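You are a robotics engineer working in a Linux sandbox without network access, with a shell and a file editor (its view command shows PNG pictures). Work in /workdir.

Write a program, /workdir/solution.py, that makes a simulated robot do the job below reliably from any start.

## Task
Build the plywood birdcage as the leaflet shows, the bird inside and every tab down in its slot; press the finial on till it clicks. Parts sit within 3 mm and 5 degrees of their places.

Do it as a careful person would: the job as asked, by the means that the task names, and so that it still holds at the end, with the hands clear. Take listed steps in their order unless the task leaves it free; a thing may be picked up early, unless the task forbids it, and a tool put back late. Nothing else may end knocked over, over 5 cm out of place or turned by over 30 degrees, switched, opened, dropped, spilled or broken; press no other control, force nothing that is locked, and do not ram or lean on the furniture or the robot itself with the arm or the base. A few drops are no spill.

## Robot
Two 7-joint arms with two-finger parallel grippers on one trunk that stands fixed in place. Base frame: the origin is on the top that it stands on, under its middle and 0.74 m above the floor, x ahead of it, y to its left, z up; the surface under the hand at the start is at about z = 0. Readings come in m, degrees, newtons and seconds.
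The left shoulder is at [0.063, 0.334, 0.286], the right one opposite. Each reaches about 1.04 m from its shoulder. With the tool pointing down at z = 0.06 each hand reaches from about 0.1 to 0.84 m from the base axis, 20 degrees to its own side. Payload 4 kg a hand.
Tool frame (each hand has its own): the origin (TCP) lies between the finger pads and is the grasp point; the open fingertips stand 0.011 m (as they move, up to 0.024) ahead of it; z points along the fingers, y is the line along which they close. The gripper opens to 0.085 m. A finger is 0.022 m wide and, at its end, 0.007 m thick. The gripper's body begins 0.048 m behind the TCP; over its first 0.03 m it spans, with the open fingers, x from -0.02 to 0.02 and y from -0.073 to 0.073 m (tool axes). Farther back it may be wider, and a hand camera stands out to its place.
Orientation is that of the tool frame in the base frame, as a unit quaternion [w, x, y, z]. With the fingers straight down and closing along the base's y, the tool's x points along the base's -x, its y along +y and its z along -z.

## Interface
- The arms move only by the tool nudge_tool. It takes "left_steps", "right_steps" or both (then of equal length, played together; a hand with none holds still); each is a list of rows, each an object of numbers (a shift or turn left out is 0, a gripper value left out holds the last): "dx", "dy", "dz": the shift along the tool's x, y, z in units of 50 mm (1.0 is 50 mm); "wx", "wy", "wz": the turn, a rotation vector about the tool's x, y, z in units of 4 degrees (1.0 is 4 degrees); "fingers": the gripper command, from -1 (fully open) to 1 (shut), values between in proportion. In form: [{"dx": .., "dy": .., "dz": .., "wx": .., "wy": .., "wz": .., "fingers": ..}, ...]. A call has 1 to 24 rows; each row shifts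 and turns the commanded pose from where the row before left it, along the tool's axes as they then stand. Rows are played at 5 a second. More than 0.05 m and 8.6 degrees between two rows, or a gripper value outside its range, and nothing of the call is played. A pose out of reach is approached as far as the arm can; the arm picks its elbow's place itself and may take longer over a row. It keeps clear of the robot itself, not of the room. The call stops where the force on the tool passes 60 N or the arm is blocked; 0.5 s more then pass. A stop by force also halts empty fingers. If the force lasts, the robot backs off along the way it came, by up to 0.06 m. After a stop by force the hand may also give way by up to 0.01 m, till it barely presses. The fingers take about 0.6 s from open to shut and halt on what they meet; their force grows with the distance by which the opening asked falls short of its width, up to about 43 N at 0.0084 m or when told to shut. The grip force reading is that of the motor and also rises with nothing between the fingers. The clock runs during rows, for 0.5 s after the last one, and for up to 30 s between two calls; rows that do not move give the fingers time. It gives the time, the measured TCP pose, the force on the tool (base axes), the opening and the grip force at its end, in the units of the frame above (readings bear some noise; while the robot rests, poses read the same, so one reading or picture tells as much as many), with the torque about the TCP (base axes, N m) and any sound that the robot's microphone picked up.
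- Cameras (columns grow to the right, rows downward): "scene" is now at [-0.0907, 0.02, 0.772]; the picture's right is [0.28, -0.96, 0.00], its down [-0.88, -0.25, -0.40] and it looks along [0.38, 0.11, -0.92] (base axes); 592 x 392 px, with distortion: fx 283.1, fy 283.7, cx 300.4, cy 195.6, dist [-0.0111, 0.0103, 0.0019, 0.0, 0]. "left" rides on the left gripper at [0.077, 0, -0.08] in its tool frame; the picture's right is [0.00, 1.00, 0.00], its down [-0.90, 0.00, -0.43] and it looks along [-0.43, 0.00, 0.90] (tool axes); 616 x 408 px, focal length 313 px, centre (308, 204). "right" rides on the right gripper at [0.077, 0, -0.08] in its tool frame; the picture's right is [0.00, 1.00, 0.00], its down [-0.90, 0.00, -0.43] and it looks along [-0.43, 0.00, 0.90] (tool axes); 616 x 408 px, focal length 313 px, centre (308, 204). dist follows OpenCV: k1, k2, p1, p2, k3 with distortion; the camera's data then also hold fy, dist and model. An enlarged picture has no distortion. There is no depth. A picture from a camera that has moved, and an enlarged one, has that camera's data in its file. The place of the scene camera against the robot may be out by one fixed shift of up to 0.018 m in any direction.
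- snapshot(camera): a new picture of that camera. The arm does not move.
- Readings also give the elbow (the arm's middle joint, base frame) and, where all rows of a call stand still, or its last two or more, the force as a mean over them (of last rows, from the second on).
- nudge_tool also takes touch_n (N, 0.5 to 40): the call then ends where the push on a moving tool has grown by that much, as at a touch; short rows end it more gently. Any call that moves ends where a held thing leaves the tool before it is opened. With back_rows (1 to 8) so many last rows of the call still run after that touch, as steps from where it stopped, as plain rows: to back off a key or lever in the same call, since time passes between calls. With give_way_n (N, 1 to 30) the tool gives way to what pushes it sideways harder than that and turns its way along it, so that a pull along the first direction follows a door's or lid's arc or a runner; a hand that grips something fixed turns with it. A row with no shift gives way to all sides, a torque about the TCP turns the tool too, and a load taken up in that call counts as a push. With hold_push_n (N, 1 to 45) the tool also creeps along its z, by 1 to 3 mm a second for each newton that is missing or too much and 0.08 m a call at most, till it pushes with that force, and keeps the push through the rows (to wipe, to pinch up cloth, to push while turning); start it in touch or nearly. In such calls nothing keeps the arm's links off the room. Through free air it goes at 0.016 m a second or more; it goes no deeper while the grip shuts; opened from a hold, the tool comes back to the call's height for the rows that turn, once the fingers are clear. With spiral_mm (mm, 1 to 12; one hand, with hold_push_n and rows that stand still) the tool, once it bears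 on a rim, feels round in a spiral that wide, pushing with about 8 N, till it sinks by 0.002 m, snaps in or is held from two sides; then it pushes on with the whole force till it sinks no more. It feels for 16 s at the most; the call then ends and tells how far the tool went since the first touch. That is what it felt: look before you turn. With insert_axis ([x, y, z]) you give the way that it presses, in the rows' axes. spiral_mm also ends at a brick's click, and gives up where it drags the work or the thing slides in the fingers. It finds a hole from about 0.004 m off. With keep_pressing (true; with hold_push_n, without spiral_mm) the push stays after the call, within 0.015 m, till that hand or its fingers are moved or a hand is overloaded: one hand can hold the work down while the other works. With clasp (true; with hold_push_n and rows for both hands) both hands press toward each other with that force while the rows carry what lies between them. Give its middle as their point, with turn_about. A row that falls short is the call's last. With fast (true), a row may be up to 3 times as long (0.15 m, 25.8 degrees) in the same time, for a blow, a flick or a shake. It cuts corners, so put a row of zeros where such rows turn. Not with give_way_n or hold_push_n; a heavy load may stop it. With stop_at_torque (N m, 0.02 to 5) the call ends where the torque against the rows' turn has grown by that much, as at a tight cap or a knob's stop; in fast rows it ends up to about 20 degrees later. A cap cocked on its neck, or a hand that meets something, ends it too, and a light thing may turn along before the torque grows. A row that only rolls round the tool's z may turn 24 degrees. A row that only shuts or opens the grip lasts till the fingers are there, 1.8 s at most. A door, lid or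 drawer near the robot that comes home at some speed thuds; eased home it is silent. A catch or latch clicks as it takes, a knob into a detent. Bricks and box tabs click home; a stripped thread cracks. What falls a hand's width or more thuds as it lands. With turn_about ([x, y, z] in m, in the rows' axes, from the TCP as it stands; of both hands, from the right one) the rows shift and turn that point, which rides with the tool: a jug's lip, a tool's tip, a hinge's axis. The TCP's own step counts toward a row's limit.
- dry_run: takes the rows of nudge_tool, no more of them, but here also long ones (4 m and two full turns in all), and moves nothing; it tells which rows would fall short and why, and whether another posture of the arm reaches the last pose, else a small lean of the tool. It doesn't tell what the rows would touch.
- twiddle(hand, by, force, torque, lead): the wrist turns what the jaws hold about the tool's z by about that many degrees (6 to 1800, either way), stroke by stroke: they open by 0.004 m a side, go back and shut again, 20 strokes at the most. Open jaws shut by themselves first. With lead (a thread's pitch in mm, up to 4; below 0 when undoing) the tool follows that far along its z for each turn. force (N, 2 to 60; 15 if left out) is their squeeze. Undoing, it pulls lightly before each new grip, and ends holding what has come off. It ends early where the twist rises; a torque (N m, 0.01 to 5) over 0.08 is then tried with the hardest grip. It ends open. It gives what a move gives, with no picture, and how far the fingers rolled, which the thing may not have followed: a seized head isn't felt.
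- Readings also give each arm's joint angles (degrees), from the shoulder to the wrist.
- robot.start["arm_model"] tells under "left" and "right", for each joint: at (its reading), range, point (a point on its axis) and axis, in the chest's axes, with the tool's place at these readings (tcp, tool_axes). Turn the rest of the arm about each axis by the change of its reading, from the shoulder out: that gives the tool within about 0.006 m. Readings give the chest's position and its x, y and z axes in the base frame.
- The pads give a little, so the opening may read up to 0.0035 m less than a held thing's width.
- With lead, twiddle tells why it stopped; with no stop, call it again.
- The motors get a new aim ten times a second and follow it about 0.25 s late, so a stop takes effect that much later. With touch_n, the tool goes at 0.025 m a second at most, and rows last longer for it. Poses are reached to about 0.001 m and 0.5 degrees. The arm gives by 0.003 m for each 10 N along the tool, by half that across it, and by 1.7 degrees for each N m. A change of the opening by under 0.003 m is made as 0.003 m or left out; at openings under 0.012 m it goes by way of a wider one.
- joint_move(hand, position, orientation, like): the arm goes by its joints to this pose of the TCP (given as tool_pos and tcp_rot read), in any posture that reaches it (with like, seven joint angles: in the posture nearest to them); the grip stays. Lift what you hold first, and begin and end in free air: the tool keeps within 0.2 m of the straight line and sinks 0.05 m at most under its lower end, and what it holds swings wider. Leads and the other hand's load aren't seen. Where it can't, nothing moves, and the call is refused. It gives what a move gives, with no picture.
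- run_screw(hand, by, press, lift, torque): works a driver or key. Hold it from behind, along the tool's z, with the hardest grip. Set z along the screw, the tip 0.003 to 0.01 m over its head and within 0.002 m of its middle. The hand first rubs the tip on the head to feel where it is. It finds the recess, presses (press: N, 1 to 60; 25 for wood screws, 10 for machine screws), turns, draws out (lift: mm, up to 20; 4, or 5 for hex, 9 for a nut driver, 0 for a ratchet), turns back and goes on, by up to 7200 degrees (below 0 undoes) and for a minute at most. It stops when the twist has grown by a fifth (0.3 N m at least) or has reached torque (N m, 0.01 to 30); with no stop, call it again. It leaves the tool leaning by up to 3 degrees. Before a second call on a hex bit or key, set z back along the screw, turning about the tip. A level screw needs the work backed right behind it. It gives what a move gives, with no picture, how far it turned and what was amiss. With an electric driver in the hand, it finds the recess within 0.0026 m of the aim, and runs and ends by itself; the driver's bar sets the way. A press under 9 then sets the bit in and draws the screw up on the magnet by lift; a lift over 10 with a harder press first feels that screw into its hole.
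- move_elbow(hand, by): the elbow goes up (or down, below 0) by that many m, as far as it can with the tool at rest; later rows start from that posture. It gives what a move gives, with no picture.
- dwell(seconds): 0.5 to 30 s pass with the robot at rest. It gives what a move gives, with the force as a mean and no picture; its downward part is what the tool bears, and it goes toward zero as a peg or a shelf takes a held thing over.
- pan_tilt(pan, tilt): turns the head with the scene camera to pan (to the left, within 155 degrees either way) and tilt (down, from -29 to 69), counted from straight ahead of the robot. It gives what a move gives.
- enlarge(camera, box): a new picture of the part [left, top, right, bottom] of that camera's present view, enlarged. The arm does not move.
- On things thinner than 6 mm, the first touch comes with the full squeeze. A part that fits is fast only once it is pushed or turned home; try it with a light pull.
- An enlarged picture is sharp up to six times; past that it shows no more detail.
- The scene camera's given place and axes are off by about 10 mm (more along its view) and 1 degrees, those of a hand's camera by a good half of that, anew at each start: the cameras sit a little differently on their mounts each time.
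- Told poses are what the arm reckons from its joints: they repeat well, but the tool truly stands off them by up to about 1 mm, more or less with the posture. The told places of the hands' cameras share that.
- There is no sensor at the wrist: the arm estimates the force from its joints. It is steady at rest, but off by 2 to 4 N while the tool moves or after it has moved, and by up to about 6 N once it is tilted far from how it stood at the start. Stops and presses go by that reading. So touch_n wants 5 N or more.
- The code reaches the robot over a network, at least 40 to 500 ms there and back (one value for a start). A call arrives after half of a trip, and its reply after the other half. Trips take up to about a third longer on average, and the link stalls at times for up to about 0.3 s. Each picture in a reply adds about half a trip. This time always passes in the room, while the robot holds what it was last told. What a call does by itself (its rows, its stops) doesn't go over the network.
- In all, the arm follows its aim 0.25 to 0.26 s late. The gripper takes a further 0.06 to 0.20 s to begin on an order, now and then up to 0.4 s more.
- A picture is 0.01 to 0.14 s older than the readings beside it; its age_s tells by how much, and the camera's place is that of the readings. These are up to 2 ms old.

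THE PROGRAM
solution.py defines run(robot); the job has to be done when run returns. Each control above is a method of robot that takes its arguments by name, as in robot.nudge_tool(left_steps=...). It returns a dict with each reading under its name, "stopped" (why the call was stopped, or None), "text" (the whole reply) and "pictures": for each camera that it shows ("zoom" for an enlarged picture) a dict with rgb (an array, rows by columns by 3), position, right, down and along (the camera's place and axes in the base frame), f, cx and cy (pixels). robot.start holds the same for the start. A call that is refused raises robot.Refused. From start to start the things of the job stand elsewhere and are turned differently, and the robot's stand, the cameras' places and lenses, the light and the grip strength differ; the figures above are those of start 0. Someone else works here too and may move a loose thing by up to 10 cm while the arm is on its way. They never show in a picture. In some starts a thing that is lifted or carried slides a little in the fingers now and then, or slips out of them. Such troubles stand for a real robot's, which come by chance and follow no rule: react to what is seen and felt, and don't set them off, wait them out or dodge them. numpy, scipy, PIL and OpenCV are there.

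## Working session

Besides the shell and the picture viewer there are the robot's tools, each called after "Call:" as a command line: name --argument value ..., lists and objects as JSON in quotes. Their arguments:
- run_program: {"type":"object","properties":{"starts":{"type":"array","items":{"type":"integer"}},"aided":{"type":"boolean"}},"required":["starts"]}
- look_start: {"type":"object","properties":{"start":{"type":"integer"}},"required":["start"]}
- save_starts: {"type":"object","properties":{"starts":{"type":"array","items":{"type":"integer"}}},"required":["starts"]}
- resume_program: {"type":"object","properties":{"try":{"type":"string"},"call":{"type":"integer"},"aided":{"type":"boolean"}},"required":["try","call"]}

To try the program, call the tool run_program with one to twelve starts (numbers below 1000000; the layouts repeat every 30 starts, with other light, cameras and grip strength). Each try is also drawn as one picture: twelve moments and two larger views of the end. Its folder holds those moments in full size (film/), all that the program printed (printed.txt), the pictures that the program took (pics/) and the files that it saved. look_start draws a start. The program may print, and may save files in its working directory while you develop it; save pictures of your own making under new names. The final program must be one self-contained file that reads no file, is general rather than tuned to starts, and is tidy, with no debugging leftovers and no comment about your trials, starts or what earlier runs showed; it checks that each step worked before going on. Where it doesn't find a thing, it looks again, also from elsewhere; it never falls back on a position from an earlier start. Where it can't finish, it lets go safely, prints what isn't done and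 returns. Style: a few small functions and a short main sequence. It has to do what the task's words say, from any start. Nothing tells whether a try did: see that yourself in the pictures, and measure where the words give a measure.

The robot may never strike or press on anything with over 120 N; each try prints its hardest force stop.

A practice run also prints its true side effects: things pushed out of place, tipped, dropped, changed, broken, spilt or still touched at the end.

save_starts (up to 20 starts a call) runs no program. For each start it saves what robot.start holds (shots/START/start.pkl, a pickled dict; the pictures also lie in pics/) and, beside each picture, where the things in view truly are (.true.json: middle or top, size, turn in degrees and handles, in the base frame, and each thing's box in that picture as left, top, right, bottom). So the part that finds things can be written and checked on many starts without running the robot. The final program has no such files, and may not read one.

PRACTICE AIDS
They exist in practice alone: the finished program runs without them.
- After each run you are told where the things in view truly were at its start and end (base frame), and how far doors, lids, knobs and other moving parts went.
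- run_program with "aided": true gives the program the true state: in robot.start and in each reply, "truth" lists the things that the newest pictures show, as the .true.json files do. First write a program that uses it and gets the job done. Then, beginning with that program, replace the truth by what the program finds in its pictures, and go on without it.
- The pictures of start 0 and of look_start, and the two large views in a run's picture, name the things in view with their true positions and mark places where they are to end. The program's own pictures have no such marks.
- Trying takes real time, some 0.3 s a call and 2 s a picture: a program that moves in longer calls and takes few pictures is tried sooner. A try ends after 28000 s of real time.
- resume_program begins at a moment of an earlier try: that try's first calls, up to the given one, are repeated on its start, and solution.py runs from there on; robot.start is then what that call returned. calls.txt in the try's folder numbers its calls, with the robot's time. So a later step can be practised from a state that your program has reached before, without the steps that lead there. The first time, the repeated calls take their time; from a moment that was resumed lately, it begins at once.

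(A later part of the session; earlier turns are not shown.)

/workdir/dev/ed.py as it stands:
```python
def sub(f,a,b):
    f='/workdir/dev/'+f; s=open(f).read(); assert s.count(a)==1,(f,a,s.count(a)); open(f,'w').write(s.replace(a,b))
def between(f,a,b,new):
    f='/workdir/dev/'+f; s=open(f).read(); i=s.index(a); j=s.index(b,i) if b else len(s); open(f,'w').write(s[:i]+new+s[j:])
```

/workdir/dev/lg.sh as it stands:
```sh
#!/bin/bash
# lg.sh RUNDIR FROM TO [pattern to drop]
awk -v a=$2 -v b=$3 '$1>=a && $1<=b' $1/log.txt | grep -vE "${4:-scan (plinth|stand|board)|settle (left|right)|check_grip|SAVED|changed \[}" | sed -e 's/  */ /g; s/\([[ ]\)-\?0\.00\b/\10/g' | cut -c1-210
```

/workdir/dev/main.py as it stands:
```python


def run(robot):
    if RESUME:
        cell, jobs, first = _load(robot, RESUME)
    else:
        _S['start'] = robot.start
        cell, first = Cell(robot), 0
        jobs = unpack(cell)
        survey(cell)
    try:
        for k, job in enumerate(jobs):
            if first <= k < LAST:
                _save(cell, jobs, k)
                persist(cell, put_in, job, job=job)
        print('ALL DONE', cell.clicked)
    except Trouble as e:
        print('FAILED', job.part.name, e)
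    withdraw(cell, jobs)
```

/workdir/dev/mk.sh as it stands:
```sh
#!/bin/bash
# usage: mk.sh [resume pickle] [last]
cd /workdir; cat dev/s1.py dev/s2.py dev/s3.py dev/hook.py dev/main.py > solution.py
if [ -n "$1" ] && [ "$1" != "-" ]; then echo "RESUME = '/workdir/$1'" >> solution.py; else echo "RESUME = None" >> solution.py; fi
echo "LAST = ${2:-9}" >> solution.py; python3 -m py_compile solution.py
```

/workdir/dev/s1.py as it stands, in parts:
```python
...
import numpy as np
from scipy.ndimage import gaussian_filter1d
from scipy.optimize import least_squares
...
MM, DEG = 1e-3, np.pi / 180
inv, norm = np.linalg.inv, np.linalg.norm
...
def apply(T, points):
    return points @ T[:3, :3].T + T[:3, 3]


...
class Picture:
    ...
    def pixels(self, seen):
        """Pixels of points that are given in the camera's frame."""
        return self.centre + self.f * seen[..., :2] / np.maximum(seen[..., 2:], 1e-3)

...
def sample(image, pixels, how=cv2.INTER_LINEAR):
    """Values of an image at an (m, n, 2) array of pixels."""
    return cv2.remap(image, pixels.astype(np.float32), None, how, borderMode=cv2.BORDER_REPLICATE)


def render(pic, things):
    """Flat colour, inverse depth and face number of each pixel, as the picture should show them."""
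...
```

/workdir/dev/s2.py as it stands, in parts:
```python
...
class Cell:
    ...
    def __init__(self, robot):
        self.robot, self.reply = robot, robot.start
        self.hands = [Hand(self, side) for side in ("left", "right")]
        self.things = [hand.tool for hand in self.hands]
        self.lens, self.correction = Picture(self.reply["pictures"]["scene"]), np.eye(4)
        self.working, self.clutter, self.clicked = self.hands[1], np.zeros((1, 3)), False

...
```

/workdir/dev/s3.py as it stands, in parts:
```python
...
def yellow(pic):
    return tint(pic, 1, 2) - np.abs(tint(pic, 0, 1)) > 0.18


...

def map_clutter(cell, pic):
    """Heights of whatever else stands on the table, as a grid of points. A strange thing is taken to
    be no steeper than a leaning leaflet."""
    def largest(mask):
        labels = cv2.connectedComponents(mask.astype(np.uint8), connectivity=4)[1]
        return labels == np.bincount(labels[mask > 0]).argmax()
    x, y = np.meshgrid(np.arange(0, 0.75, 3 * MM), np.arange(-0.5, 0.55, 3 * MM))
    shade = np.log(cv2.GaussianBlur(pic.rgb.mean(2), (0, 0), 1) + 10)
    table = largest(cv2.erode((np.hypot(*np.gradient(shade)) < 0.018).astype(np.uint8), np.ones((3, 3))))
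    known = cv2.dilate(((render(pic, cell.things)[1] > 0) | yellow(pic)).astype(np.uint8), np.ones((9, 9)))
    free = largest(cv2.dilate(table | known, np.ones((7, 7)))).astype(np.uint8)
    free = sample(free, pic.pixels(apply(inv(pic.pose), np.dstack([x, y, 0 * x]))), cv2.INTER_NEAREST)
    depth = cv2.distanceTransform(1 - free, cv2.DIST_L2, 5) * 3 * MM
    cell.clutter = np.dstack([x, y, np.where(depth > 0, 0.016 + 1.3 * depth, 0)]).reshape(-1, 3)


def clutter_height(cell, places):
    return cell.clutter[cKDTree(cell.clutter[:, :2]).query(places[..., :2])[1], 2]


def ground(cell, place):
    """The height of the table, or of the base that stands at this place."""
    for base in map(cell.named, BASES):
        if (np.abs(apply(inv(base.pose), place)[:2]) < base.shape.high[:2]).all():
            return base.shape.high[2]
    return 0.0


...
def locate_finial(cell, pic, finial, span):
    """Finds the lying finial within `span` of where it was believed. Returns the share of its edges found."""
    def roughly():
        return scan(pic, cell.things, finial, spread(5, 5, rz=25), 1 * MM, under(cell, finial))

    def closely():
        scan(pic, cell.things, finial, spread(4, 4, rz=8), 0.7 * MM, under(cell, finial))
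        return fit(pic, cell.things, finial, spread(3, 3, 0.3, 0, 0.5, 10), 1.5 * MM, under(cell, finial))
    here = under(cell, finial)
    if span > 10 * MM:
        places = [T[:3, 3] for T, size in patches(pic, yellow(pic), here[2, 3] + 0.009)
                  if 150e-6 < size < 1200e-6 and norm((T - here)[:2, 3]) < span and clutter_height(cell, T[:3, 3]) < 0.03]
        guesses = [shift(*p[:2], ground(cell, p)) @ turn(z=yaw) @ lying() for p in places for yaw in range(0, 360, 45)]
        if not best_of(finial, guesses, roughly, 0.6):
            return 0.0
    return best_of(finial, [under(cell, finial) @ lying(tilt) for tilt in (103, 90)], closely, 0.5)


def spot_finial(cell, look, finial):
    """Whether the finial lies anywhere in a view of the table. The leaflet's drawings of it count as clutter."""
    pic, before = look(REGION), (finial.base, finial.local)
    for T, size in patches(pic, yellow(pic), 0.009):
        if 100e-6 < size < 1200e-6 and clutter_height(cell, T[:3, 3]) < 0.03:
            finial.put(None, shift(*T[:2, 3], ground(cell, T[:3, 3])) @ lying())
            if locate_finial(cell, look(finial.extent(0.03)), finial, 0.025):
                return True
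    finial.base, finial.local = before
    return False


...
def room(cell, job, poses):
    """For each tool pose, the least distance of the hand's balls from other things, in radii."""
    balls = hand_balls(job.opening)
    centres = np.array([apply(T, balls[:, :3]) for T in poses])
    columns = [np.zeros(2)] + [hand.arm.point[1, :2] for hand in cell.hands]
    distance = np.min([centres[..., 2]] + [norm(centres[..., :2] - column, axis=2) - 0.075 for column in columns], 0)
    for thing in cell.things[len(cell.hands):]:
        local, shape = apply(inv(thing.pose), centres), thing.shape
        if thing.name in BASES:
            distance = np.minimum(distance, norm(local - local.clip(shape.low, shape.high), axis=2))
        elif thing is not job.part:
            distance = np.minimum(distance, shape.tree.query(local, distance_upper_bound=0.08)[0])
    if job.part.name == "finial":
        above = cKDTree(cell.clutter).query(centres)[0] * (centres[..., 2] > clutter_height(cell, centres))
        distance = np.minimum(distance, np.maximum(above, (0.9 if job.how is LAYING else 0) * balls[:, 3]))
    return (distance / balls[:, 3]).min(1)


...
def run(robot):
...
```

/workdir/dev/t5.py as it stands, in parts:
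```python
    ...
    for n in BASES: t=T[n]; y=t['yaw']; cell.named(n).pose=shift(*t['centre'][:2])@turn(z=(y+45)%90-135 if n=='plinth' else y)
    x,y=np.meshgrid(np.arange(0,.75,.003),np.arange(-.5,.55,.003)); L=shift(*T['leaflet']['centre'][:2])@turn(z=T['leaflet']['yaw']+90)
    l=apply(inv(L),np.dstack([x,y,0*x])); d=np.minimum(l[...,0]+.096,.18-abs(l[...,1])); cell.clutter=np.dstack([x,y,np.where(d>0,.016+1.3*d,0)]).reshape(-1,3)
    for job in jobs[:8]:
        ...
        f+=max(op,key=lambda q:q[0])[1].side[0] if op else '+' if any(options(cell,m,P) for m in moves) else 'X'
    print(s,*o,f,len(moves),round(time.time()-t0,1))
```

```bash
cd /workdir; cat > /tmp/e1.py <<'EOF'
exec(open('/workdir/dev/ed.py').read())
between('s3.py','def map_clutter','def ground','''def map_clutter(cell, pic):
    """Maps whatever else stands on the table: for each place, how far it lies inside such a thing (below 0: outside)."""
    def largest(mask):
        labels = cv2.connectedComponents(mask.astype(np.uint8), connectivity=4)[1]
        return labels == np.bincount(labels[mask > 0]).argmax()
    shade = np.log(cv2.GaussianBlur(pic.rgb.mean(2), (0, 0), 1) + 10)
    table = largest(cv2.erode((np.hypot(*np.gradient(shade)) < 0.018).astype(np.uint8), np.ones((3, 3))))
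    known = cv2.dilate(((render(pic, cell.things)[1] > 0) | yellow(pic)).astype(np.uint8), np.ones((9, 9)))
    free = largest(cv2.dilate(table | known, np.ones((7, 7)))).astype(np.uint8)
    axes = np.arange(0, 0.75, 3 * MM), np.arange(-0.5, 0.55, 3 * MM)
    places = np.dstack(np.meshgrid(*axes, [0], indexing="ij"))
    free = sample(free, pic.pixels(apply(inv(pic.pose), places)), cv2.INTER_NEAREST)
    depth = (distance_transform_edt(1 - free) - distance_transform_edt(free)) * 3 * MM
    cell.clutter = RegularGridInterpolator(axes, depth, bounds_error=False, fill_value=-1)


''')
sub('s3.py','clutter_height(cell, T[:3, 3]) < 0.03]','cell.clutter(T[:2, 3]) < 0.011]')
sub('s3.py','clutter_height(cell, T[:3, 3]) < 0.03:','cell.clutter(T[:2, 3]) < 0.011:')
sub('s3.py','''    if job.part.name == "finial":
        above = cKDTree(cell.clutter).query(centres)[0] * (centres[..., 2] > clutter_height(cell, centres))
''','''    if job.part.name == "finial":      # the clutter is taken to be no steeper than a leaning leaflet
        depth = cell.clutter(centres[..., :2])
        above = np.maximum(-depth, (centres[..., 2] - 0.016 - 1.3 * depth) / np.hypot(1, 1.3))
''')
sub('s2.py','self.hands[1], np.zeros((1, 3)), False','self.hands[1], None, False')
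sub('s1.py','from scipy.ndimage import gaussian_filter1d','from scipy.interpolate import RegularGridInterpolator\nfrom scipy.ndimage import distance_transform_edt, gaussian_filter1d')
sub('t5.py',"x,y=np.meshgrid(np.arange(0,.75,.003),np.arange(-.5,.55,.003))","ax=np.arange(0,.75,.003),np.arange(-.5,.55,.003); x,y=np.meshgrid(*ax,indexing='ij')")
sub('t5.py',"cell.clutter=np.dstack([x,y,np.where(d>0,.016+1.3*d,0)]).reshape(-1,3)","cell.clutter=RegularGridInterpolator(ax,d,bounds_error=False,fill_value=-1)")
sub('t5.py',"round(time.time()-t0,1))","round(time.time()-t0,1),flush=True)")
EOF
python3 /tmp/e1.py; cat > /tmp/prof.py <<'EOF'
import sys,cProfile,pstats
sys.argv=['x','3','4']
cProfile.run(open('/workdir/dev/t5.py').read(),'/tmp/prof')
pstats.Stats('/tmp/prof').sort_stats('cumtime').print_stats(18)
EOF
timeout 500 python3 /tmp/prof.py | cut -c1-150
```

```text
3 l1(1.0,1.0) r9(0.6,1.0) r0(1.0,1.0) r0(1.0,1.0) r0(1.0,1.0) l1(1.0,1.0) l1(1.0,1.0) l0(0.9,1.0) llrrrrrlrrrl 24 20.4
Fri Dec 25 04:51:51 2026    /tmp/prof

         13213938 function calls (13179158 primitive calls) in 22.344 seconds

   Ordered by: cumulative time
   List reduced from 2613 to 18 due to restriction <18>

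   ncalls  tottime  percall  cumtime  percall filename:lineno(function)
    560/1    0.056    0.000   22.350   22.350 {built-in method builtins.exec}
      192    0.029    0.000   19.905    0.104 <string>:315(merit)
       44    0.075    0.002   19.478    0.443 <string>:322(options)
      192    2.573    0.013   18.577    0.097 <string>:38(solve)
     8640    3.726    0.000   13.203    0.002 <string>:29(forward)
   224742    2.733    0.000    2.999    0.000 <string>:29(motion)
        8    0.000    0.000    2.721    0.340 <string>:337(plan)
   155660    0.087    0.000    1.572    0.000 <string>:43(shift)
    683/6    0.008    0.000    1.518    0.253 <frozen importlib._bootstrap>:1349(_find_and_load)
    681/6    0.004    0.000    1.518    0.253 <frozen importlib._bootstrap>:1304(_find_and_load_unlocked)
    654/7    0.004    0.000    1.515    0.216 <frozen importlib._bootstrap>:911(_load_unlocked)
    532/7    0.003    0.000    1.512    0.216 <frozen importlib._bootstrap_external>:1017(exec_module)
  1614/13    0.004    0.000    1.505    0.116 <frozen importlib._bootstrap>:480(_call_with_frames_removed)
   523/42    0.001    0.000    1.211    0.029 {built-in method builtins.__import__}
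```

```bash
cd /workdir; (nice python3 dev/t5.py 0 30 > /tmp/p1 2>&1 &) ; dev/mk.sh - 9
```

```text
(no output)
```

Call:
run_program --starts '[3,9,4,11]' --aided true

```text
start 3: the program ran to its end; ended at 732 s after 347 calls; force stops 0; side effects: none; picture: runs/029_start3/film.png
truly, at the start (base frame, m): cage plinth middle [0.268, 0.013, 0.009], turned 155.0 degrees; cage door middle [0.159, 0.269, 0.06], turned -109.0 degrees; cage side middle [0.215, 0.25, 0.06], turned -109.0 degrees; cage side middle [0.272, 0.231, 0.06], turned -109.0 degrees; cage side middle [0.329, 0.211, 0.06], turned -109.0 degrees; yellow bird middle [0.237, -0.172, 0.04], turned -86.0 degrees; roof frame middle [0.149, -0.204, 0.025], turned -86.0 degrees; slotted arch middle [0.294, -0.194, 0.035], turned -86.0 degrees; spiked arch middle [0.354, -0.19, 0.04], turned -86.0 degrees; yellow finial middle [0.461, -0.059, 0.008], turned -44.0 degrees; birdcage leaflet middle [0.595, -0.029, 0.133], turned -90.0 degrees; parts board middle [0.231, -0.198, 0.011], turned -86.0 degrees; dark arm middle [0.338, -0.368, 0.008], turned 0.0 degrees; slotted stand middle [0.244, 0.24, 0.009], turned -109.0 degrees; masking tape middle [0.623, -0.328, 0.013], turned -90.0 degrees; pale arm middle [0.338, -0.433, 0.008], turned 0.0 degrees
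truly, at the end (base frame, m): cage plinth middle [0.268, 0.013, 0.009], turned 155.0 degrees; cage door middle [0.23, 0.03, 0.06], turned 65.0 degrees; cage side middle [0.251, -0.026, 0.06], turned -25.0 degrees; cage side middle [0.286, 0.051, 0.06], turned 155.0 degrees; cage side middle [0.307, -0.005, 0.06], turned -115.0 degrees; yellow bird middle [0.269, 0.014, 0.044], turned -115.0 degrees; roof frame middle [0.269, 0.012, 0.111], turned -115.0 degrees; slotted arch middle [0.269, 0.012, 0.135], turned -115.0 degrees; spiked arch middle [0.269, 0.012, 0.14], turned -25.0 degrees; yellow finial middle [0.269, 0.012, 0.176], turned 52.0 degrees; ribbon reel middle [0.218, 0.6, 0.008], turned -75.0 degrees; button tin middle [0.333, 0.6, 0.008], turned -110.0 degrees; cross foot middle [0.318, -0.498, 0.01], turned 0.0 degrees; winder foot middle [0.318, -0.673, 0.01], turned -90.0 degrees; pale arm middle [0.338, -0.433, 0.008], turned 0.0 degrees; dark arm middle [0.338, -0.368, 0.008], turned 0.0 degrees
truly, parts that move: pink mailer right outer wall turns from 90 (shut) to 0 (open) degrees: -0 at the start, -0 to -0 on the way, -0 at the end; pink mailer right inner wall turns from 90 (shut) to 0 (open) degrees: 0 at the start, 0 to 0 on the way, 0 at the end; pink mailer right front ear turns from 90 (shut) to 0 (open) degrees: -0 at the start, -0 to -0 on the way, -0 at the end; pink mailer right back ear turns from 90 (shut) to 0 (open) degrees: 0 at the start, 0 to 0 on the way, 0 at the end
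Setback: the finial does not sit right.
ALL DONE True

start 9: the program crashed; ended at 663 s after 371 calls; force stops 0; side effects: cage finial is still touched; picture: runs/029_start9/film.png
truly, at the start (base frame, m): cage plinth middle [0.237, 0.022, 0.009], turned 40.0 degrees; cage door middle [0.196, 0.278, 0.06], turned -115.0 degrees; cage side middle [0.251, 0.253, 0.06], turned -115.0 degrees; cage side middle [0.305, 0.227, 0.06], turned -115.0 degrees; cage side middle [0.359, 0.202, 0.06], turned -115.0 degrees; yellow bird middle [0.254, -0.156, 0.04], turned -84.0 degrees; roof frame middle [0.167, -0.192, 0.025], turned -84.0 degrees; slotted arch middle [0.311, -0.175, 0.035], turned -84.0 degrees; spiked arch middle [0.371, -0.169, 0.04], turned -84.0 degrees; yellow finial middle [0.443, -0.287, 0.008], turned -158.0 degrees; birdcage leaflet middle [0.541, -0.02, 0.133], turned -95.0 degrees; parts board middle [0.249, -0.182, 0.011], turned -84.0 degrees; slotted stand middle [0.278, 0.24, 0.009], turned -115.0 degrees; dark arm middle [0.338, -0.368, 0.008], turned 0.0 degrees; masking tape middle [0.623, -0.328, 0.013], turned -90.0 degrees; tape dispenser middle [0.628, 0.53, 0.036], turned -76.0 degrees
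truly, at the end (base frame, m): cage plinth middle [0.237, 0.022, 0.009], turned 40.0 degrees; cage door middle [0.205, -0.005, 0.06], turned -50.0 degrees; cage side middle [0.265, -0.01, 0.06], turned -140.0 degrees; cage side middle [0.21, 0.054, 0.06], turned -140.0 degrees; cage side middle [0.27, 0.049, 0.06], turned 130.0 degrees; yellow bird middle [0.237, 0.023, 0.044], turned -50.0 degrees; roof frame middle [0.237, 0.022, 0.111], turned -50.0 degrees; slotted arch middle [0.237, 0.022, 0.135], turned -50.0 degrees; spiked arch middle [0.237, 0.022, 0.14], turned 40.0 degrees; yellow finial middle [0.273, -0.05, 0.342], turned -38.0 degrees; ribbon reel middle [0.218, 0.6, 0.008], turned -75.0 degrees; button tin middle [0.333, 0.6, 0.008], turned -110.0 degrees; parts board middle [0.25, -0.182, 0.011], turned -83.0 degrees; birdcage leaflet middle [0.541, -0.02, 0.133], turned -95.0 degrees; pink mailer right inner wall middle [0.244, 0.726, 0.002], turned to 0.0 degrees (shut 90.0, open 0.0); pink mailer right wall top middle [0.244, 0.755, 0.002], turned to -0.0 degrees (shut 90.0, open 0.0)
truly, parts that move: pink mailer right outer wall turns from 90 (shut) to 0 (open) degrees: -0 at the start, -0 to -0 on the way, -0 at the end; pink mailer right front ear turns from 90 (shut) to 0 (open) degrees: -0 at the start, -0 to -0 on the way, -0 at the end; pink mailer right inner wall turns from 90 (shut) to 0 (open) degrees: 0 at the start, 0 to 0 on the way, 0 at the end; pink mailer right wall top turns from 90 (shut) to 0 (open) degrees: -0 at the start, -0 to -0 on the way, -0 at the end
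thing moved).
Setback: joint_move was refused (it found no way there; nothing moved).
Setback: joint_move was refused (it found no way there; nothing moved).
Setback: joint_move was refused (it found no way there; nothing moved).
Setback: joint_move was refused (it found no way there; nothing moved).
FAILED finial too many setbacks
Traceback (most recent call last):
  File "solution.py", line 564, in call
    self.reply = getattr(self.robot, control)(**arguments)
                 ~~~~~~~~~~~~~~~~~~~~~~~~~~~~^^^^^^^^^^^^^
Refused: it found no way there; nothing moved

During handling of the above exception, another exception occurred:

Traceback (most recent call last):
  File "solution.py", line 1360, in run
    withdraw(cell, jobs)
    ~~~~~~~~^^^^^^^^^^^^
  File "solution.py", line 1304, in g
    try: r = f(*a, **k)
             ~^^^^^^^^^
  File "solution.py", line 1190, in withdraw
    set_down(job, job.home.base, resting_place(job), job.opening)
    ~~~~~~~~^^^^^^^^^^^^^^^^^^^^^^^^^^^^^^^^^^^^^^^^^^^^^^^^^^^^^
  File "solution.py", line 1304, in g
    try: r = f(*a, **k)
             ~^^^^^^^^^
  File "solution.py", line 987, in set_down
    hand.travel(raised(goal))
    ~~~~~~~~~~~^^^^^^^^^^^^^^
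  File "solution.py", line 519, in travel
    self.park()
    ~~~~~~~~~^^
  File "solution.py", line 542, in park
    self.swing(PARKED)
    ~~~~~~~~~~^^^^^^^^
  File "solution.py", line 534, in swing
    self.cell.call("joint_move", hand=self.side, position=T[:3, 3].tolist(), like=np.degrees(angles).tolist(),
    ~~~~~~~~~~~~~~^^^^^^^^^^^^^^^^^^^^^^^^^^^^^^^^^^^^^^^^^^^^^^^^^^^^^^^^^^^^^^^^^^^^^^^^^^^^^^^^^^^^^^^^^^^^
  File "solution.py", line 1259, in _call2
    r = _call(self, control, **kw)
  File "solution.py", line 566, in call
    raise Trouble(f"{control} was refused ({refusal})")
<run_path>.Trouble: joint_move was refused (it found no way there; nothing moved)

start 4: the program ran to its end; ended at 796 s after 378 calls; force stops 0; side effects: none; picture: runs/029_start4/film.png
truly, at the start (base frame, m): cage plinth middle [0.356, 0.06, 0.009], turned 131.0 degrees; cage door middle [0.281, 0.242, 0.06], turned -65.0 degrees; cage side middle [0.335, 0.267, 0.06], turned -65.0 degrees; cage side middle [0.39, 0.293, 0.06], turned -65.0 degrees; cage side middle [0.444, 0.318, 0.06], turned -65.0 degrees; yellow bird middle [0.365, -0.12, 0.04], turned -84.0 degrees; roof frame middle [0.278, -0.156, 0.025], turned -84.0 degrees; slotted arch middle [0.423, -0.14, 0.035], turned -84.0 degrees; spiked arch middle [0.482, -0.134, 0.04], turned -84.0 degrees; yellow finial middle [0.473, 0.001, 0.008], turned 49.0 degrees; birdcage leaflet middle [0.644, 0.065, 0.133], turned -92.0 degrees; parts board middle [0.36, -0.147, 0.011], turned -84.0 degrees; slotted stand middle [0.362, 0.28, 0.009], turned -65.0 degrees; dark arm middle [0.388, -0.318, 0.008], turned 0.0 degrees; masking tape middle [0.673, -0.278, 0.013], turned -90.0 degrees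; pale arm middle [0.388, -0.383, 0.008], turned 0.0 degrees
truly, at the end (base frame, m): cage plinth middle [0.355, 0.059, 0.009], turned 131.0 degrees; cage door middle [0.324, 0.032, 0.06], turned -49.0 degrees; cage side middle [0.383, 0.027, 0.06], turned 41.0 degrees; cage side middle [0.328, 0.091, 0.06], turned -139.0 degrees; cage side middle [0.387, 0.087, 0.06], turned 131.0 degrees; yellow bird middle [0.355, 0.06, 0.044], turned -49.0 degrees; roof frame middle [0.356, 0.06, 0.111], turned -49.0 degrees; slotted arch middle [0.356, 0.059, 0.135], turned 131.0 degrees; spiked arch middle [0.356, 0.06, 0.14], turned -139.0 degrees; yellow finial middle [0.356, 0.06, 0.176], turned -93.0 degrees; ribbon reel middle [0.268, 0.65, 0.008], turned -75.0 degrees; winder foot middle [0.368, -0.623, 0.01], turned -90.0 degrees; button tin middle [0.383, 0.65, 0.008], turned -110.0 degrees; cross foot middle [0.368, -0.448, 0.01], turned 0.0 degrees; pale arm middle [0.388, -0.383, 0.008], turned 0.0 degrees; red peg middle [0.433, -0.803, 0.031], turned -90.0 degrees
truly, parts that move: pink mailer right front ear turns from 90 (shut) to 0 (open) degrees: -0 at the start, -0 to -0 on the way, -0 at the end; pink mailer right inner wall turns from 90 (shut) to 0 (open) degrees: 0 at the start, 0 to 0 on the way, 0 at the end
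Setback: the slotted arch has slid far in the fingers.
Setback: the finial does not sit right.
ALL DONE True

start 11: the program ran to its end; ended at 652 s after 331 calls; force stops 0; side effects: none; picture: runs/029_start11/film.png
truly, at the start (base frame, m): cage plinth middle [0.327, 0.02, 0.009], turned 155.0 degrees; cage door middle [0.237, 0.18, 0.06], turned -90.0 degrees; cage side middle [0.297, 0.18, 0.06], turned -90.0 degrees; cage side middle [0.357, 0.179, 0.06], turned -90.0 degrees; cage side middle [0.417, 0.179, 0.06], turned -90.0 degrees; yellow bird middle [0.297, -0.134, 0.04], turned -94.0 degrees; roof frame middle [0.206, -0.154, 0.025], turned -94.0 degrees; slotted arch middle [0.35, -0.163, 0.035], turned -94.0 degrees; spiked arch middle [0.41, -0.167, 0.04], turned -94.0 degrees; yellow finial middle [0.381, -0.145, 0.023], turned 142.0 degrees; birdcage leaflet middle [0.576, -0.02, 0.133], turned -89.0 degrees; slotted stand middle [0.327, 0.18, 0.009], turned -90.0 degrees; parts board middle [0.288, -0.159, 0.011], turned -94.0 degrees; dark arm middle [0.338, -0.368, 0.008], turned 0.0 degrees; masking tape middle [0.623, -0.328, 0.013], turned -90.0 degrees; tape dispenser middle [0.628, 0.53, 0.036], turned -76.0 degrees
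truly, at the end (base frame, m): cage plinth middle [0.326, 0.019, 0.009], turned 155.0 degrees; cage door middle [0.288, 0.037, 0.06], turned -115.0 degrees; cage side middle [0.309, -0.019, 0.06], turned -25.0 degrees; cage side middle [0.344, 0.057, 0.06], turned 155.0 degrees; cage side middle [0.364, 0.001, 0.06], turned 65.0 degrees; yellow bird middle [0.327, 0.02, 0.044], turned -116.0 degrees; roof frame middle [0.326, 0.019, 0.111], turned -115.0 degrees; slotted arch middle [0.326, 0.019, 0.135], turned -115.0 degrees; spiked arch middle [0.326, 0.019, 0.14], turned -25.0 degrees; yellow finial middle [0.326, 0.019, 0.176], turned -93.0 degrees; ribbon reel middle [0.218, 0.6, 0.008], turned -75.0 degrees; cross foot middle [0.318, -0.498, 0.01], turned 0.0 degrees; button tin middle [0.333, 0.6, 0.008], turned -110.0 degrees; winder foot middle [0.318, -0.673, 0.01], turned -90.0 degrees; pale arm middle [0.338, -0.433, 0.008], turned 0.0 degrees; dark arm middle [0.338, -0.368, 0.008], turned 0.0 degrees
truly, parts that move: pink mailer right inner wall turns from 90 (shut) to 0 (open) degrees: 0 at the start, 0 to 0 on the way, 0 at the end
Setback: the finial does not sit right.
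ALL DONE True
```

```bash
cd /workdir; cat /tmp/p1; for s in 3 9; do echo == $s; grep -n "SAVED job 8" runs/029_start$s/log.txt; done; N=$(grep "SAVED job 8" runs/029_start3/log.txt | awk '{print $1}'); dev/lg.sh runs/029_start3 $N 999
```

```text
0 r0(1.0,1.0) r3(1.0,1.0) r6(1.0,1.0) r8(0.9,1.0) l2(0.9,1.0) l1(1.0,1.0) l0(1.0,1.0) l0(1.0,1.0) +++rrrrrlrrr 24 15.0
1 l0(1.0,1.0) r2(1.0,1.0) r2(1.0,1.0) r2(1.0,1.0) l0(1.0,1.0) l0(1.0,1.0) r0(0.9,1.0) r0(1.0,1.0) rrrrrllllllr 21 16.5
2 r0(1.0,1.0) r2(1.0,1.0) r2(1.0,1.0) r6(1.0,1.0) l0(1.0,1.0) l1(1.0,0.8) l0(1.0,1.0) l0(1.0,1.0) rrrrrrrrrrrr 24 19.3
3 l1(1.0,1.0) r9(0.6,1.0) r0(1.0,1.0) r0(1.0,1.0) r0(1.0,1.0) l1(1.0,1.0) l1(1.0,1.0) l0(0.9,1.0) llrrrrrlrrrl 24 18.0
4 r0(1.0,1.0) r1(0.9,1.0) l2(1.0,1.0) l0(1.0,1.0) l0(1.0,1.0) l1(1.0,1.0) l0(1.0,1.0) r0(1.0,1.0) rrrr+++lrrrr 24 24.0
5 l1(1.0,1.0) r1(1.0,1.0) r0(1.0,1.0) r2(1.0,1.0) l3(1.0,1.0) l1(1.0,1.0) l1(1.0,1.0) l1(1.0,1.0) l++rr+++lllr 24 16.9
6 r0(1.0,1.0) r9(0.0,0.8) r2(1.0,1.0) r2(1.0,1.0) r2(1.0,1.0) r0(0.9,1.0) r0(1.0,1.0) r0(1.0,1.0) rllrr+++++rr 24 23.6
7 r0(1.0,1.0) r2(1.0,1.0) r2(1.0,1.0) r6(1.0,1.0) l0(1.0,1.0) l0(1.0,1.0) l0(1.0,1.0) r0(1.0,1.0) ++rrrrrrlrrr 24 17.7
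8 l1(1.0,1.0) l21(0.6,1.0) r0(1.0,1.0) r0(1.0,1.0) r2(1.0,1.0) l1(1.0,1.0) l1(1.0,1.0) l1(1.0,1.0) rrrrrrrrrrrr 24 24.2
9 l1(1.0,1.0) r2(0.9,1.0) r0(0.9,1.0) r0(0.9,1.0) l0(1.0,1.0) l1(1.0,1.0) l1(1.0,1.0) l1(1.0,1.0) rrrrrrrrrrrr 24 18.9
10 l1(1.0,1.0) r0(1.0,1.0) r0(1.0,1.0) r0(0.9,1.0) l0(1.0,1.0) l1(1.0,1.0) l1(1.0,1.0) l1(0.9,1.0) rrrrrrrrrrrr 24 19.4
11 l0(1.0,1.0) r0(1.0,1.0) r0(1.0,1.0) r0(1.0,1.0) l0(1.0,1.0) l0(1.0,1.0) l0(1.0,1.0) r0(1.0,1.0) rrrrrrllrrrr 20 18.9
12 r0(1.0,1.0) r2(1.0,1.0) r2(1.0,1.0) r2(1.0,1.0) l0(1.0,1.0) l0(1.0,1.0) r0(1.0,1.0) r0(1.0,1.0) rrrrrllrrrrr 24 14.3
13 r0(1.0,1.0) l28(0.1,1.0) r6(1.0,1.0) r8(1.0,1.0) l0(1.0,0.9) r1(1.0,1.0) r0(1.0,1.0) r0(1.0,1.0) rrrrrrrlrrrr 24 14.4
14 r0(1.0,1.0) r0(1.0,1.0) r0(1.0,1.0) r0(1.0,1.0) l0(1.0,1.0) l1(1.0,1.0) l0(1.0,1.0) r0(1.0,1.0) rrrrrllrrrrr 24 15.3
15 r0(1.0,1.0) r0(1.0,1.0) r2(1.0,1.0) r2(1.0,1.0) l0(1.0,1.0) l0(1.0,1.0) l0(1.0,1.0) r0(1.0,1.0) ++rrrrrrlr++ 24 18.2
16 r1(1.0,1.0) r0(1.0,1.0) l0(1.0,1.0) l0(1.0,1.0) l0(1.0,1.0) l1(1.0,1.0) l1(1.0,1.0) r0(1.0,1.0) rrrr++++rrrr 23 19.9
17 r0(1.0,1.0) r0(1.0,1.0) r0(1.0,1.0) r0(1.0,1.0) l0(1.0,1.0) l1(1.0,1.0) r0(1.0,1.0) r0(1.0,1.0) rrrrrr+rrrrr 24 19.1
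18 r1(0.9,1.0) r0(1.0,1.0) r0(1.0,1.0) r2(1.0,1.0) l0(1.0,1.0) l0(1.0,1.0) l0(1.0,1.0) r0(1.0,1.0) rrrlrlllllrr 24 19.8
19 r0(1.0,1.0) r1(1.0,1.0) r2(1.0,1.0) r6(1.0,1.0) l0(1.0,1.0) l0(1.0,1.0) l0(1.0,1.0) l0(1.0,1.0) rrrrrllllrrr 24 14.0
20 l1(1.0,1.0) r2(1.0,1.0) r2(1.0,1.0) r2(1.0,1.0) r0(0.9,1.0) l0(1.0,1.0) l1(0.9,1.0) r0(1.0,1.0) rrrrrrrrrrrr 23 14.8
21 r0(1.0,1.0) r9(0.6,1.0) r0(1.0,1.0) r0(1.0,1.0) r0(1.0,1.0) l1(1.0,1.0) l0(1.0,1.0) r0(1.0,1.0) rrrlrllrrrrr 22 19.2
22 r0(1.0,1.0) r0(1.0,1.0) r2(1.0,1.0) r6(1.0,1.0) l0(1.0,1.0) l1(1.0,1.0) l1(1.0,1.0) r0(1.0,1.0) rrrrrrrlrrrr 24 18.5
23 r0(1.0,1.0) r2(1.0,1.0) r2(1.0,1.0) r6(1.0,1.0) l3(1.0,1.0) l1(1.0,0.3) r0(1.0,1.0) r0(1.0,1.0) rrrrrrrrrrrr 22 18.3
24 r0(1.0,1.0) r0(1.0,1.0) r0(1.0,1.0) r0(1.0,1.0) r0(0.9,1.0) l1(1.0,1.0) r0(1.0,1.0) r0(1.0,1.0) XXXXXXXX+r+X 24 60.7
25 l0(1.0,1.0) r0(1.0,1.0) r0(1.0,1.0) r0(1.0,1.0) r0(1.0,1.0) l0(1.0,1.0) l0(1.0,1.0) l0(0.9,1.0) rrrllrllllrr 24 18.5
26 r0(0.8,1.0) r0(1.0,1.0) r1(1.0,1.0) r2(1.0,1.0) l0(1.0,1.0) l3(1.0,1.0) l0(1.0,1.0) l0(1.0,1.0) rrlrrrrrrrrr 22 15.0
27 r0(1.0,1.0) r0(1.0,1.0) r0(1.0,1.0) r0(0.9,1.0) l1(1.0,1.0) l1(1.0,1.0) l0(1.0,1.0) r0(1.0,1.0) lllrllllllll 24 20.1
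28 r0(1.0,1.0) r0(1.0,1.0) r2(1.0,1.0) r6(1.0,1.0) l0(1.0,0.9) l0(1.0,1.0) l0(1.0,1.0) r0(1.0,1.0) rrrrrrrlrrrr 24 15.0
29 l0(1.0,1.0) r0(1.0,1.0) r0(1.0,1.0) r0(1.0,1.0) l0(1.0,1.0) l1(1.0,1.0) r0(1.0,1.0) r0(1.0,1.0) rrrrrrrlllll 24 14.8
== 3
263:275   556  SAVED job 8 at call 275
== 9
269:265   486  SAVED job 8 at call 265
275 556 best plinth [0.70] moved 0.4 [267.56 13.99 -1.02 0.04 0.01 -115.28]
275 556 scan spiked arch 0.88 [0 0 0 0 0 0]
275 556 fit spiked arch 0.96 [-0.02 -0.05 0.53 0.01 -0.40 0.08] -> [268.39 12.87 114.59 0.08 0.23 -24.80]
275 556 sits_right True[-0.02 -0.05 0.53 0.01 -0.40 0.08]TRUE spiked arch-est [0.53 -0.79 -0.59] yaw -25.0 tilt 0 calls 2
275 556 spot_finial finial
280 567 best finial [0.91 0.65 0.60 0.54] moved 17.3 [458.01 -42.56 11.30 180.00 77.00 86.87]
280 567 best finial [0.85 0.79] moved 3.7 [460.67 -41.88 8.88 2.48 89.99 -102.41]
280 567 plan finial left 1 seat [0 0 48.00 0 0 -90.00] calls 0
280 567 pick finial
285 580 best finial [0.72 0.54 0.49 0.48] moved 4.4 [462.12 -45.21 11.30 -180.00 77.00 84.44]
285 580 best finial [0.89 0.86] moved 2.5 [461.65 -45.10 8.87 -178.73 89.99 83.04]
288 586 best finial [0.85 0.84] moved 2.9 [463.30 -44.41 11.21 -179.99 77.24 84.55]
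290 589 grasp finial
293 595 = gap 0.0176 inhand [-0.76 0 -0.35 0 0.27 0] J [36, 61, -35, 63, 41, 81, 23] TRUE finial-est [-0.86 -1.37 0.28] yaw -51.0 tilt 102 calls 3
293 595 insert finial
300 618 best plinth [0.64 0.64] moved 3.0 [270.48 13.44 -0.52 0.01 -0.02 -114.88]
303 632 lower 7 [1.06 4.03 7.21 -0.01 -0.09 -0.04] [-2.2, 5.6, 1.5] TRUE finial-est [-0.90 0.44 0.73] yaw 53.0 tilt 1 calls 1
306 636 best plinth [0.61] moved 1.4 [271.04 14.41 -1.42 0.02 0 -114.97]
306 636 fit plinth 0.77 [0.97 1.31 -0.40 0.64 -0.14 -0.13] -> [271.82 12.98 -1.82 0.66 -0.14 -115.10]
306 636 scan finial 0.46 [-3.74 0 -0.37 0 1.09 0]
306 636 fit finial 0.59 [2.28 0.21 -1.07 -0.42 -2.37 -0.01] -> [318.08 113.67 191.54 -0.66 -1.14 -114.36]
306 636 sight_seat inhand [-0.52 -0.30 -2.16 -0.03 1.54 -0.42] J [-23, 55, -16, 114, 131, -83, -17] TRUE finial-est [-3.34 -1.86 -0.53] yaw 53.0 tilt 1 calls 1
313 645 settle (0, 0)[-0.15 -0.04 -0.04 -0.16 0.18 -0.04] calls 6
314 647 lower 7 [-0.11 -0.30 7.56 -0.16 0.18 -0.04] [-2.5, 4.5, -1.3] TRUE finial-est [-2.06 -2.09 -0.34] yaw 53.0 tilt 1 calls 1
315 649 lower 12 [0.85 -0.43 1.31 -0.06 0.03 0] [-2.2, 3.6, 2.0] TRUE finial-est [-2.57 -1.29 -0.09] yaw 53.0 tilt 1 calls 1
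317 652 press finial
320 657 ! nudge_tool heard: snap [[-2.5, 4.0, 1.3]] []
324 661 best plinth [0] moved 0.0 [271.82 12.98 -1.82 0.66 -0.14 -115.10]
324 661 scan finial 0 [0 0 0 0 0 0]
324 661 fit finial 0 [0 0 0 0 0 0] -> [271.39 12.84 161.79 0.38 -0.07 -114.61]
324 661 sits_right False[0 0 0 0 0 0]TRUE finial-est [-2.32 -0.89 0.21] yaw 52.0 tilt 0 calls 3
324 661 regroup finial
332 683 best board [0.85 0.83 0.82] moved 2.1 [234.46 -196.53 0 0 0 -85.41]
334 686 best stand [0.93 0.92 0.89 0.09] moved 5.0 [237.64 239.42 0 0 0 -108.35]
336 690 best plinth [0.63 0.57 0.10 0.09] moved 3.3 [269.39 14.18 0 0 0 -113.94]
341 709 best plinth [0.75 0.75] moved 3.0 [272.27 13.32 -0.55 0.05 -0.03 -114.28]
341 709 press finial
343 713 best plinth [0.86] moved 3.7 [271.61 16.90 -0.05 0 0 -115.66]
343 713 scan finial 0.85 [0 0 -1.00 0 0 0]
343 713 fit finial 0.87 [0.11 -0.13 0.37 0.36 -0.74 0] -> [272.53 15.56 162.92 0.08 -0.67 -115.18]
343 713 sits_right True[0.11 -0.13 -0.63 0.36 -0.74 0]TRUE finial-est [-3.58 -3.72 -0.92] yaw 52.0 tilt 0 calls 2
343 713 withdraw
```

View /workdir/runs/029_start3/film.png

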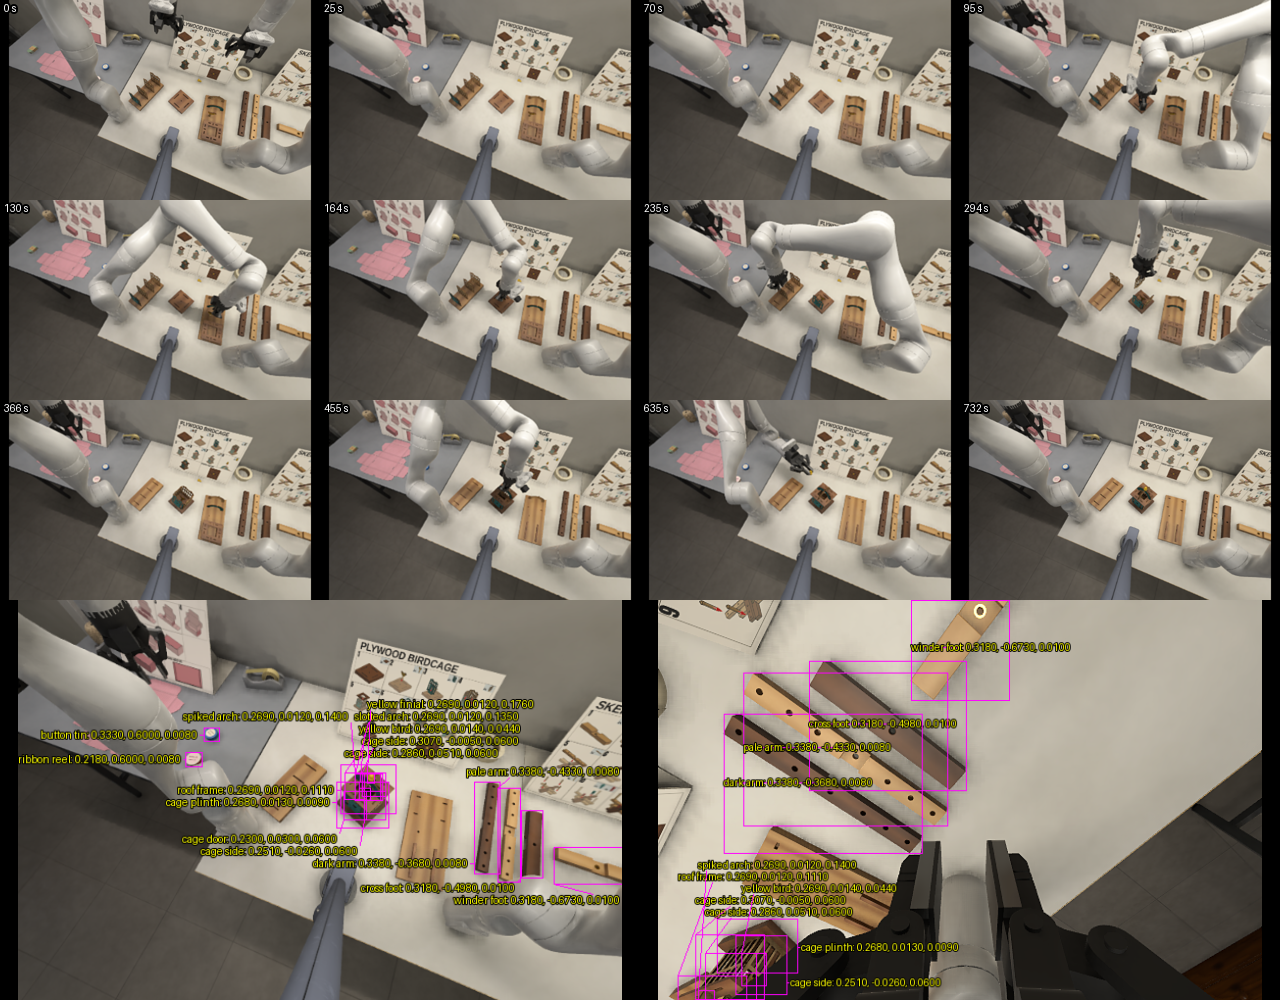

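```bash
cd /workdir; dev/lg.sh runs/029_start9 265 330; sed -n 275,312p runs/029_start9/calls.txt | cut -c1-260
```

```text
265 486 best plinth [0.75] moved 0.4 [237.14 22.35 -0.49 -0.02 0 -50.26]
265 486 scan spiked arch 0.91 [0 0 0 0 0 0]
265 486 fit spiked arch 0.94 [-0.08 -0.08 0.16 -0.05 0.01 -0.08] -> [237.22 21.52 114.67 -0.27 -0.03 39.90]
265 486 sits_right True[-0.08 -0.08 0.16 -0.05 0.01 -0.08]TRUE spiked arch-est [-0.13 -0.61 -0.67] yaw 40.0 tilt 0 calls 2
265 486 spot_finial finial
270 497 best finial [0.19 0 0 0] moved 0.0 [251.71 18.98 29.30 180.00 77.00 180.00]
272 500 best finial [0.93 0.91 0.53 0.39] moved 23.5 [450.24 -281.40 11.30 -180.00 77.00 22.22]
272 500 best finial [0.91 0.88] moved 0.4 [450.41 -281.01 11.28 -180.00 77.05 21.91]
272 500 plan finial right 0 seat [0 0 48.00 0 0 80.00] calls 0
272 500 pick finial
277 511 best finial [0.94 0.93 0.58 0.58] moved 5.0 [455.37 -281.79 11.30 -180.00 77.00 22.22]
277 511 best finial [0.91 0.87] moved 2.4 [455.23 -281.71 8.88 0.41 90.00 -158.07]
280 515 best finial [0.88 0.80] moved 1.2 [456.27 -281.17 8.83 179.83 89.82 21.74]
281 516 grasp finial
284 521 = gap 0.0175 inhand [-0.49 0 -0.35 0 -0.14 0] J [15, 34, 11, 113, -8, 38, -157] TRUE finial-est [-0.81 -0.08 -0.09] yaw -173.0 tilt 103 calls 3
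284 521 insert finial
293 549 best plinth [0.84 0.83] moved 0.9 [237.88 21.91 -0.29 0.01 0 -50.01]
296 563 lower 7 [0.02 4.64 7.30 -0.06 -0.41 0.43] [1.4, 2.4, 0.6] TRUE finial-est [1.32 -1.82 1.85] yaw -36.0 tilt 7 calls 1
299 565 best plinth [0.76] moved 0.8 [238.28 21.37 -0.80 0.01 0 -50.52]
299 565 fit plinth 0.77 [-0.11 0.36 -0.08 0.15 -0.01 0.02] -> [238.48 21.68 -0.87 0.16 -0.01 -50.50]
299 565 scan finial 0.43 [-3.49 0 -1.72 0 5.45 0]
299 565 fit finial 0.51 [-0.91 -0.03 0.30 0.76 -0.36 0.07] -> [295.62 -78.12 176.04 0.58 5.66 120.13]
299 565 sight_seat inhand [2.25 0.20 -3.45 -0.02 -5.23 0.76] J [-18, 65, -19, 112, 130, -83, -14] TRUE finial-est [-0.05 -0.15 1.03] yaw -38.0 tilt 6 calls 1
301 569 settle (0, 0)[-0.44 0.32 0.42 -0.08 0.09 -0.09] calls 1
302 571 lower 7 [0.39 0.29 8.41 0.02 -0.23 -0.15] [3.0, 2.4, 2.6] TRUE finial-est [-0.42 0.12 0.32] yaw -39.0 tilt 1 calls 1
303 572 lower 12 [0.36 0.20 7.71 0.13 -0.62 0.11] [1.5, 3.1, 1.3] TRUE finial-est [0.42 -0.82 2.02] yaw -39.0 tilt 13 calls 1
306 578 lower 7 [0.92 3.71 6.90 -0.16 -0.13 0.13] [2.4, 2.9, 2.2] TRUE finial-est [0.86 -1.64 1.85] yaw -39.0 tilt 12 calls 1
309 581 best plinth [0.78] moved 1.0 [237.51 21.86 -0.83 0.01 0 -50.17]
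309 581 fit plinth 0.77 [-0.39 0.20 -0.08 0.08 0.08 0.03] -> [237.42 22.29 -0.91 0.09 0.08 -50.15]
309 581 scan finial 0.37 [-5.77 0 -0.57 0 2.18 0]
309 581 fit finial 0.32 [-0.90 -0.09 0.40 -0.19 -0.54 -0.01] -> [295.69 -79.61 164.64 -0.11 1.85 119.82]
309 581 sight_seat inhand [6.24 0.32 -9.22 0.01 -6.87 0.57] J [-18, 72, -20, 111, 131, -84, -10] TRUE finial-est [-2.44 4.23 -0.63] yaw -39.0 tilt 12 calls 1
311 585 settle (0, 0)[-0.29 -0.22 -0.62 -0.36 -0.22 0.06] calls 1
312 587 lower 7 [0.39 -0.22 10.27 -0.32 -0.12 -0.05] [3.1, 2.8, -0.3] TRUE finial-est [-3.09 4.36 0.49] yaw -39.0 tilt 7 calls 1
313 588 lower 12 [0.65 -0.56 7.68 -0.17 -0.22 0.04] [1.4, 1.4, 1.0] TRUE finial-est [-3.30 5.96 1.08] yaw -38.0 tilt 8 calls 1
316 595 lower 7 [1.46 3.75 7.05 0 0.09 0.28] [1.3, 3.2, 2.8] TRUE finial-est [-3.17 5.34 0.73] yaw -38.0 tilt 8 calls 1
319 597 best plinth [0.81] moved 0.3 [237.19 22.08 -0.84 0.01 -0.01 -50.16]
319 597 fit plinth 0.79 [-0.01 0.31 -0.05 0.13 -0.04 0] -> [237.42 22.29 -0.88 0.14 -0.04 -50.15]
319 597 scan finial 0.49 [3.50 0 -0.87 0 6.00 0]
319 597 fit finial 0.58 [1.32 0.01 -0.62 0 1.89 0] -> [288.82 -69.26 161.44 -0.07 8.36 119.93]
319 597 sight_seat inhand [8.28 0.35 -2.27 0.05 -14.76 0.57] J [-17, 74, -20, 110, 131, -84, -10] TRUE finial-est [0.22 -0.49 0.71] yaw -38.0 tilt 8 calls 1
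321 601 settle (0, 1)[0.13 0.90 -0.18 -0.04 -0.05 -0.10] calls 1
322 603 lower 7 [0.57 1.08 7.78 0.01 -0.31 -0.06] [3.6, 1.7, 2.2] TRUE finial-est [-0.61 -0.35 -0.04] yaw -39.0 tilt 1 calls 1
323 605 lower 12 [0.68 0.66 2.66 0.26 -0.62 0.10] [2.0, 2.1, 3.2] TRUE finial-est [-0.04 -0.61 0.09] yaw -39.0 tilt 0 calls 1
326 611 lower 7 [-0.08 3.79 8.37 0.14 -0.21 0.05] [2.8, 4.1, 2.0] TRUE finial-est [-0.59 -0.46 0.38] yaw -39.0 tilt 1 calls 1
328 614 ! nudge_tool the right wrist leant on something, up to 10 N [[2.3, 2.8, 1.0]] []
329 614 best plinth [0.57] moved 0.5 [237.17 21.92 -0.59 0.02 0 -50.13]
329 614 fit plinth 0.59 [-0.83 0.88 0.05 0.40 0.29 0.05] -> [237.31 23.13 -0.54 0.41 0.30 -50.08]
329 614 scan finial 0.46 [-2.17 0 -0.73 0 3.00 0]
329 614 fit finial 0.50 [0.92 0.02 -0.28 0.12 0.40 0.01] -> [288.84 -70.62 148.66 -0.16 3.25 120.05]
329 614 sight_seat inhand [9.59 0.37 -2.42 0.05 -18.16 0.68] J [-17, 83, -21, 106, 132, -88, -8] TRUE finial-est [-0.41 -0.04 0.36] yaw -39.0 tilt 1 calls 1
330 617 ! nudge_tool the right wrist leant on something, up to 12 N [[4.3, 2.5, 2.2]] []
275 510.1 s nudge_tool
276 510.9 s nudge_tool
277 511.1 s enlarge
278 513.0 s nudge_tool
279 514.6 s nudge_tool
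280 514.8 s enlarge
281 516.0 s nudge_tool
282 518.3 s nudge_tool
283 519.6 s nudge_tool
284 521.2 s nudge_tool
285 523.2 s joint_move
286 528.8 s nudge_tool
287 530.4 s nudge_tool
288 532.8 s joint_move
289 540.0 s joint_move
290 545.5 s nudge_tool
291 547.0 s nudge_tool
292 548.8 s nudge_tool
293 549.0 s enlarge
294 552.3 s nudge_tool
295 559.0 s nudge_tool
296 562.6 s nudge_tool
297 563.5 s nudge_tool
298 565.3 s nudge_tool
299 565.5 s enlarge
300 568.2 s nudge_tool
301 569.0 s nudge_tool
302 570.6 s nudge_tool
303 572.2 s nudge_tool
304 573.5 s nudge_tool
305 574.8 s nudge_tool
306 578.5 s nudge_tool
307 579.4 s nudge_tool
308 581.2 s nudge_tool
309 581.4 s enlarge
310 584.1 s nudge_tool
311 585.1 s nudge_tool
312 586.6 s nudge_tool
```

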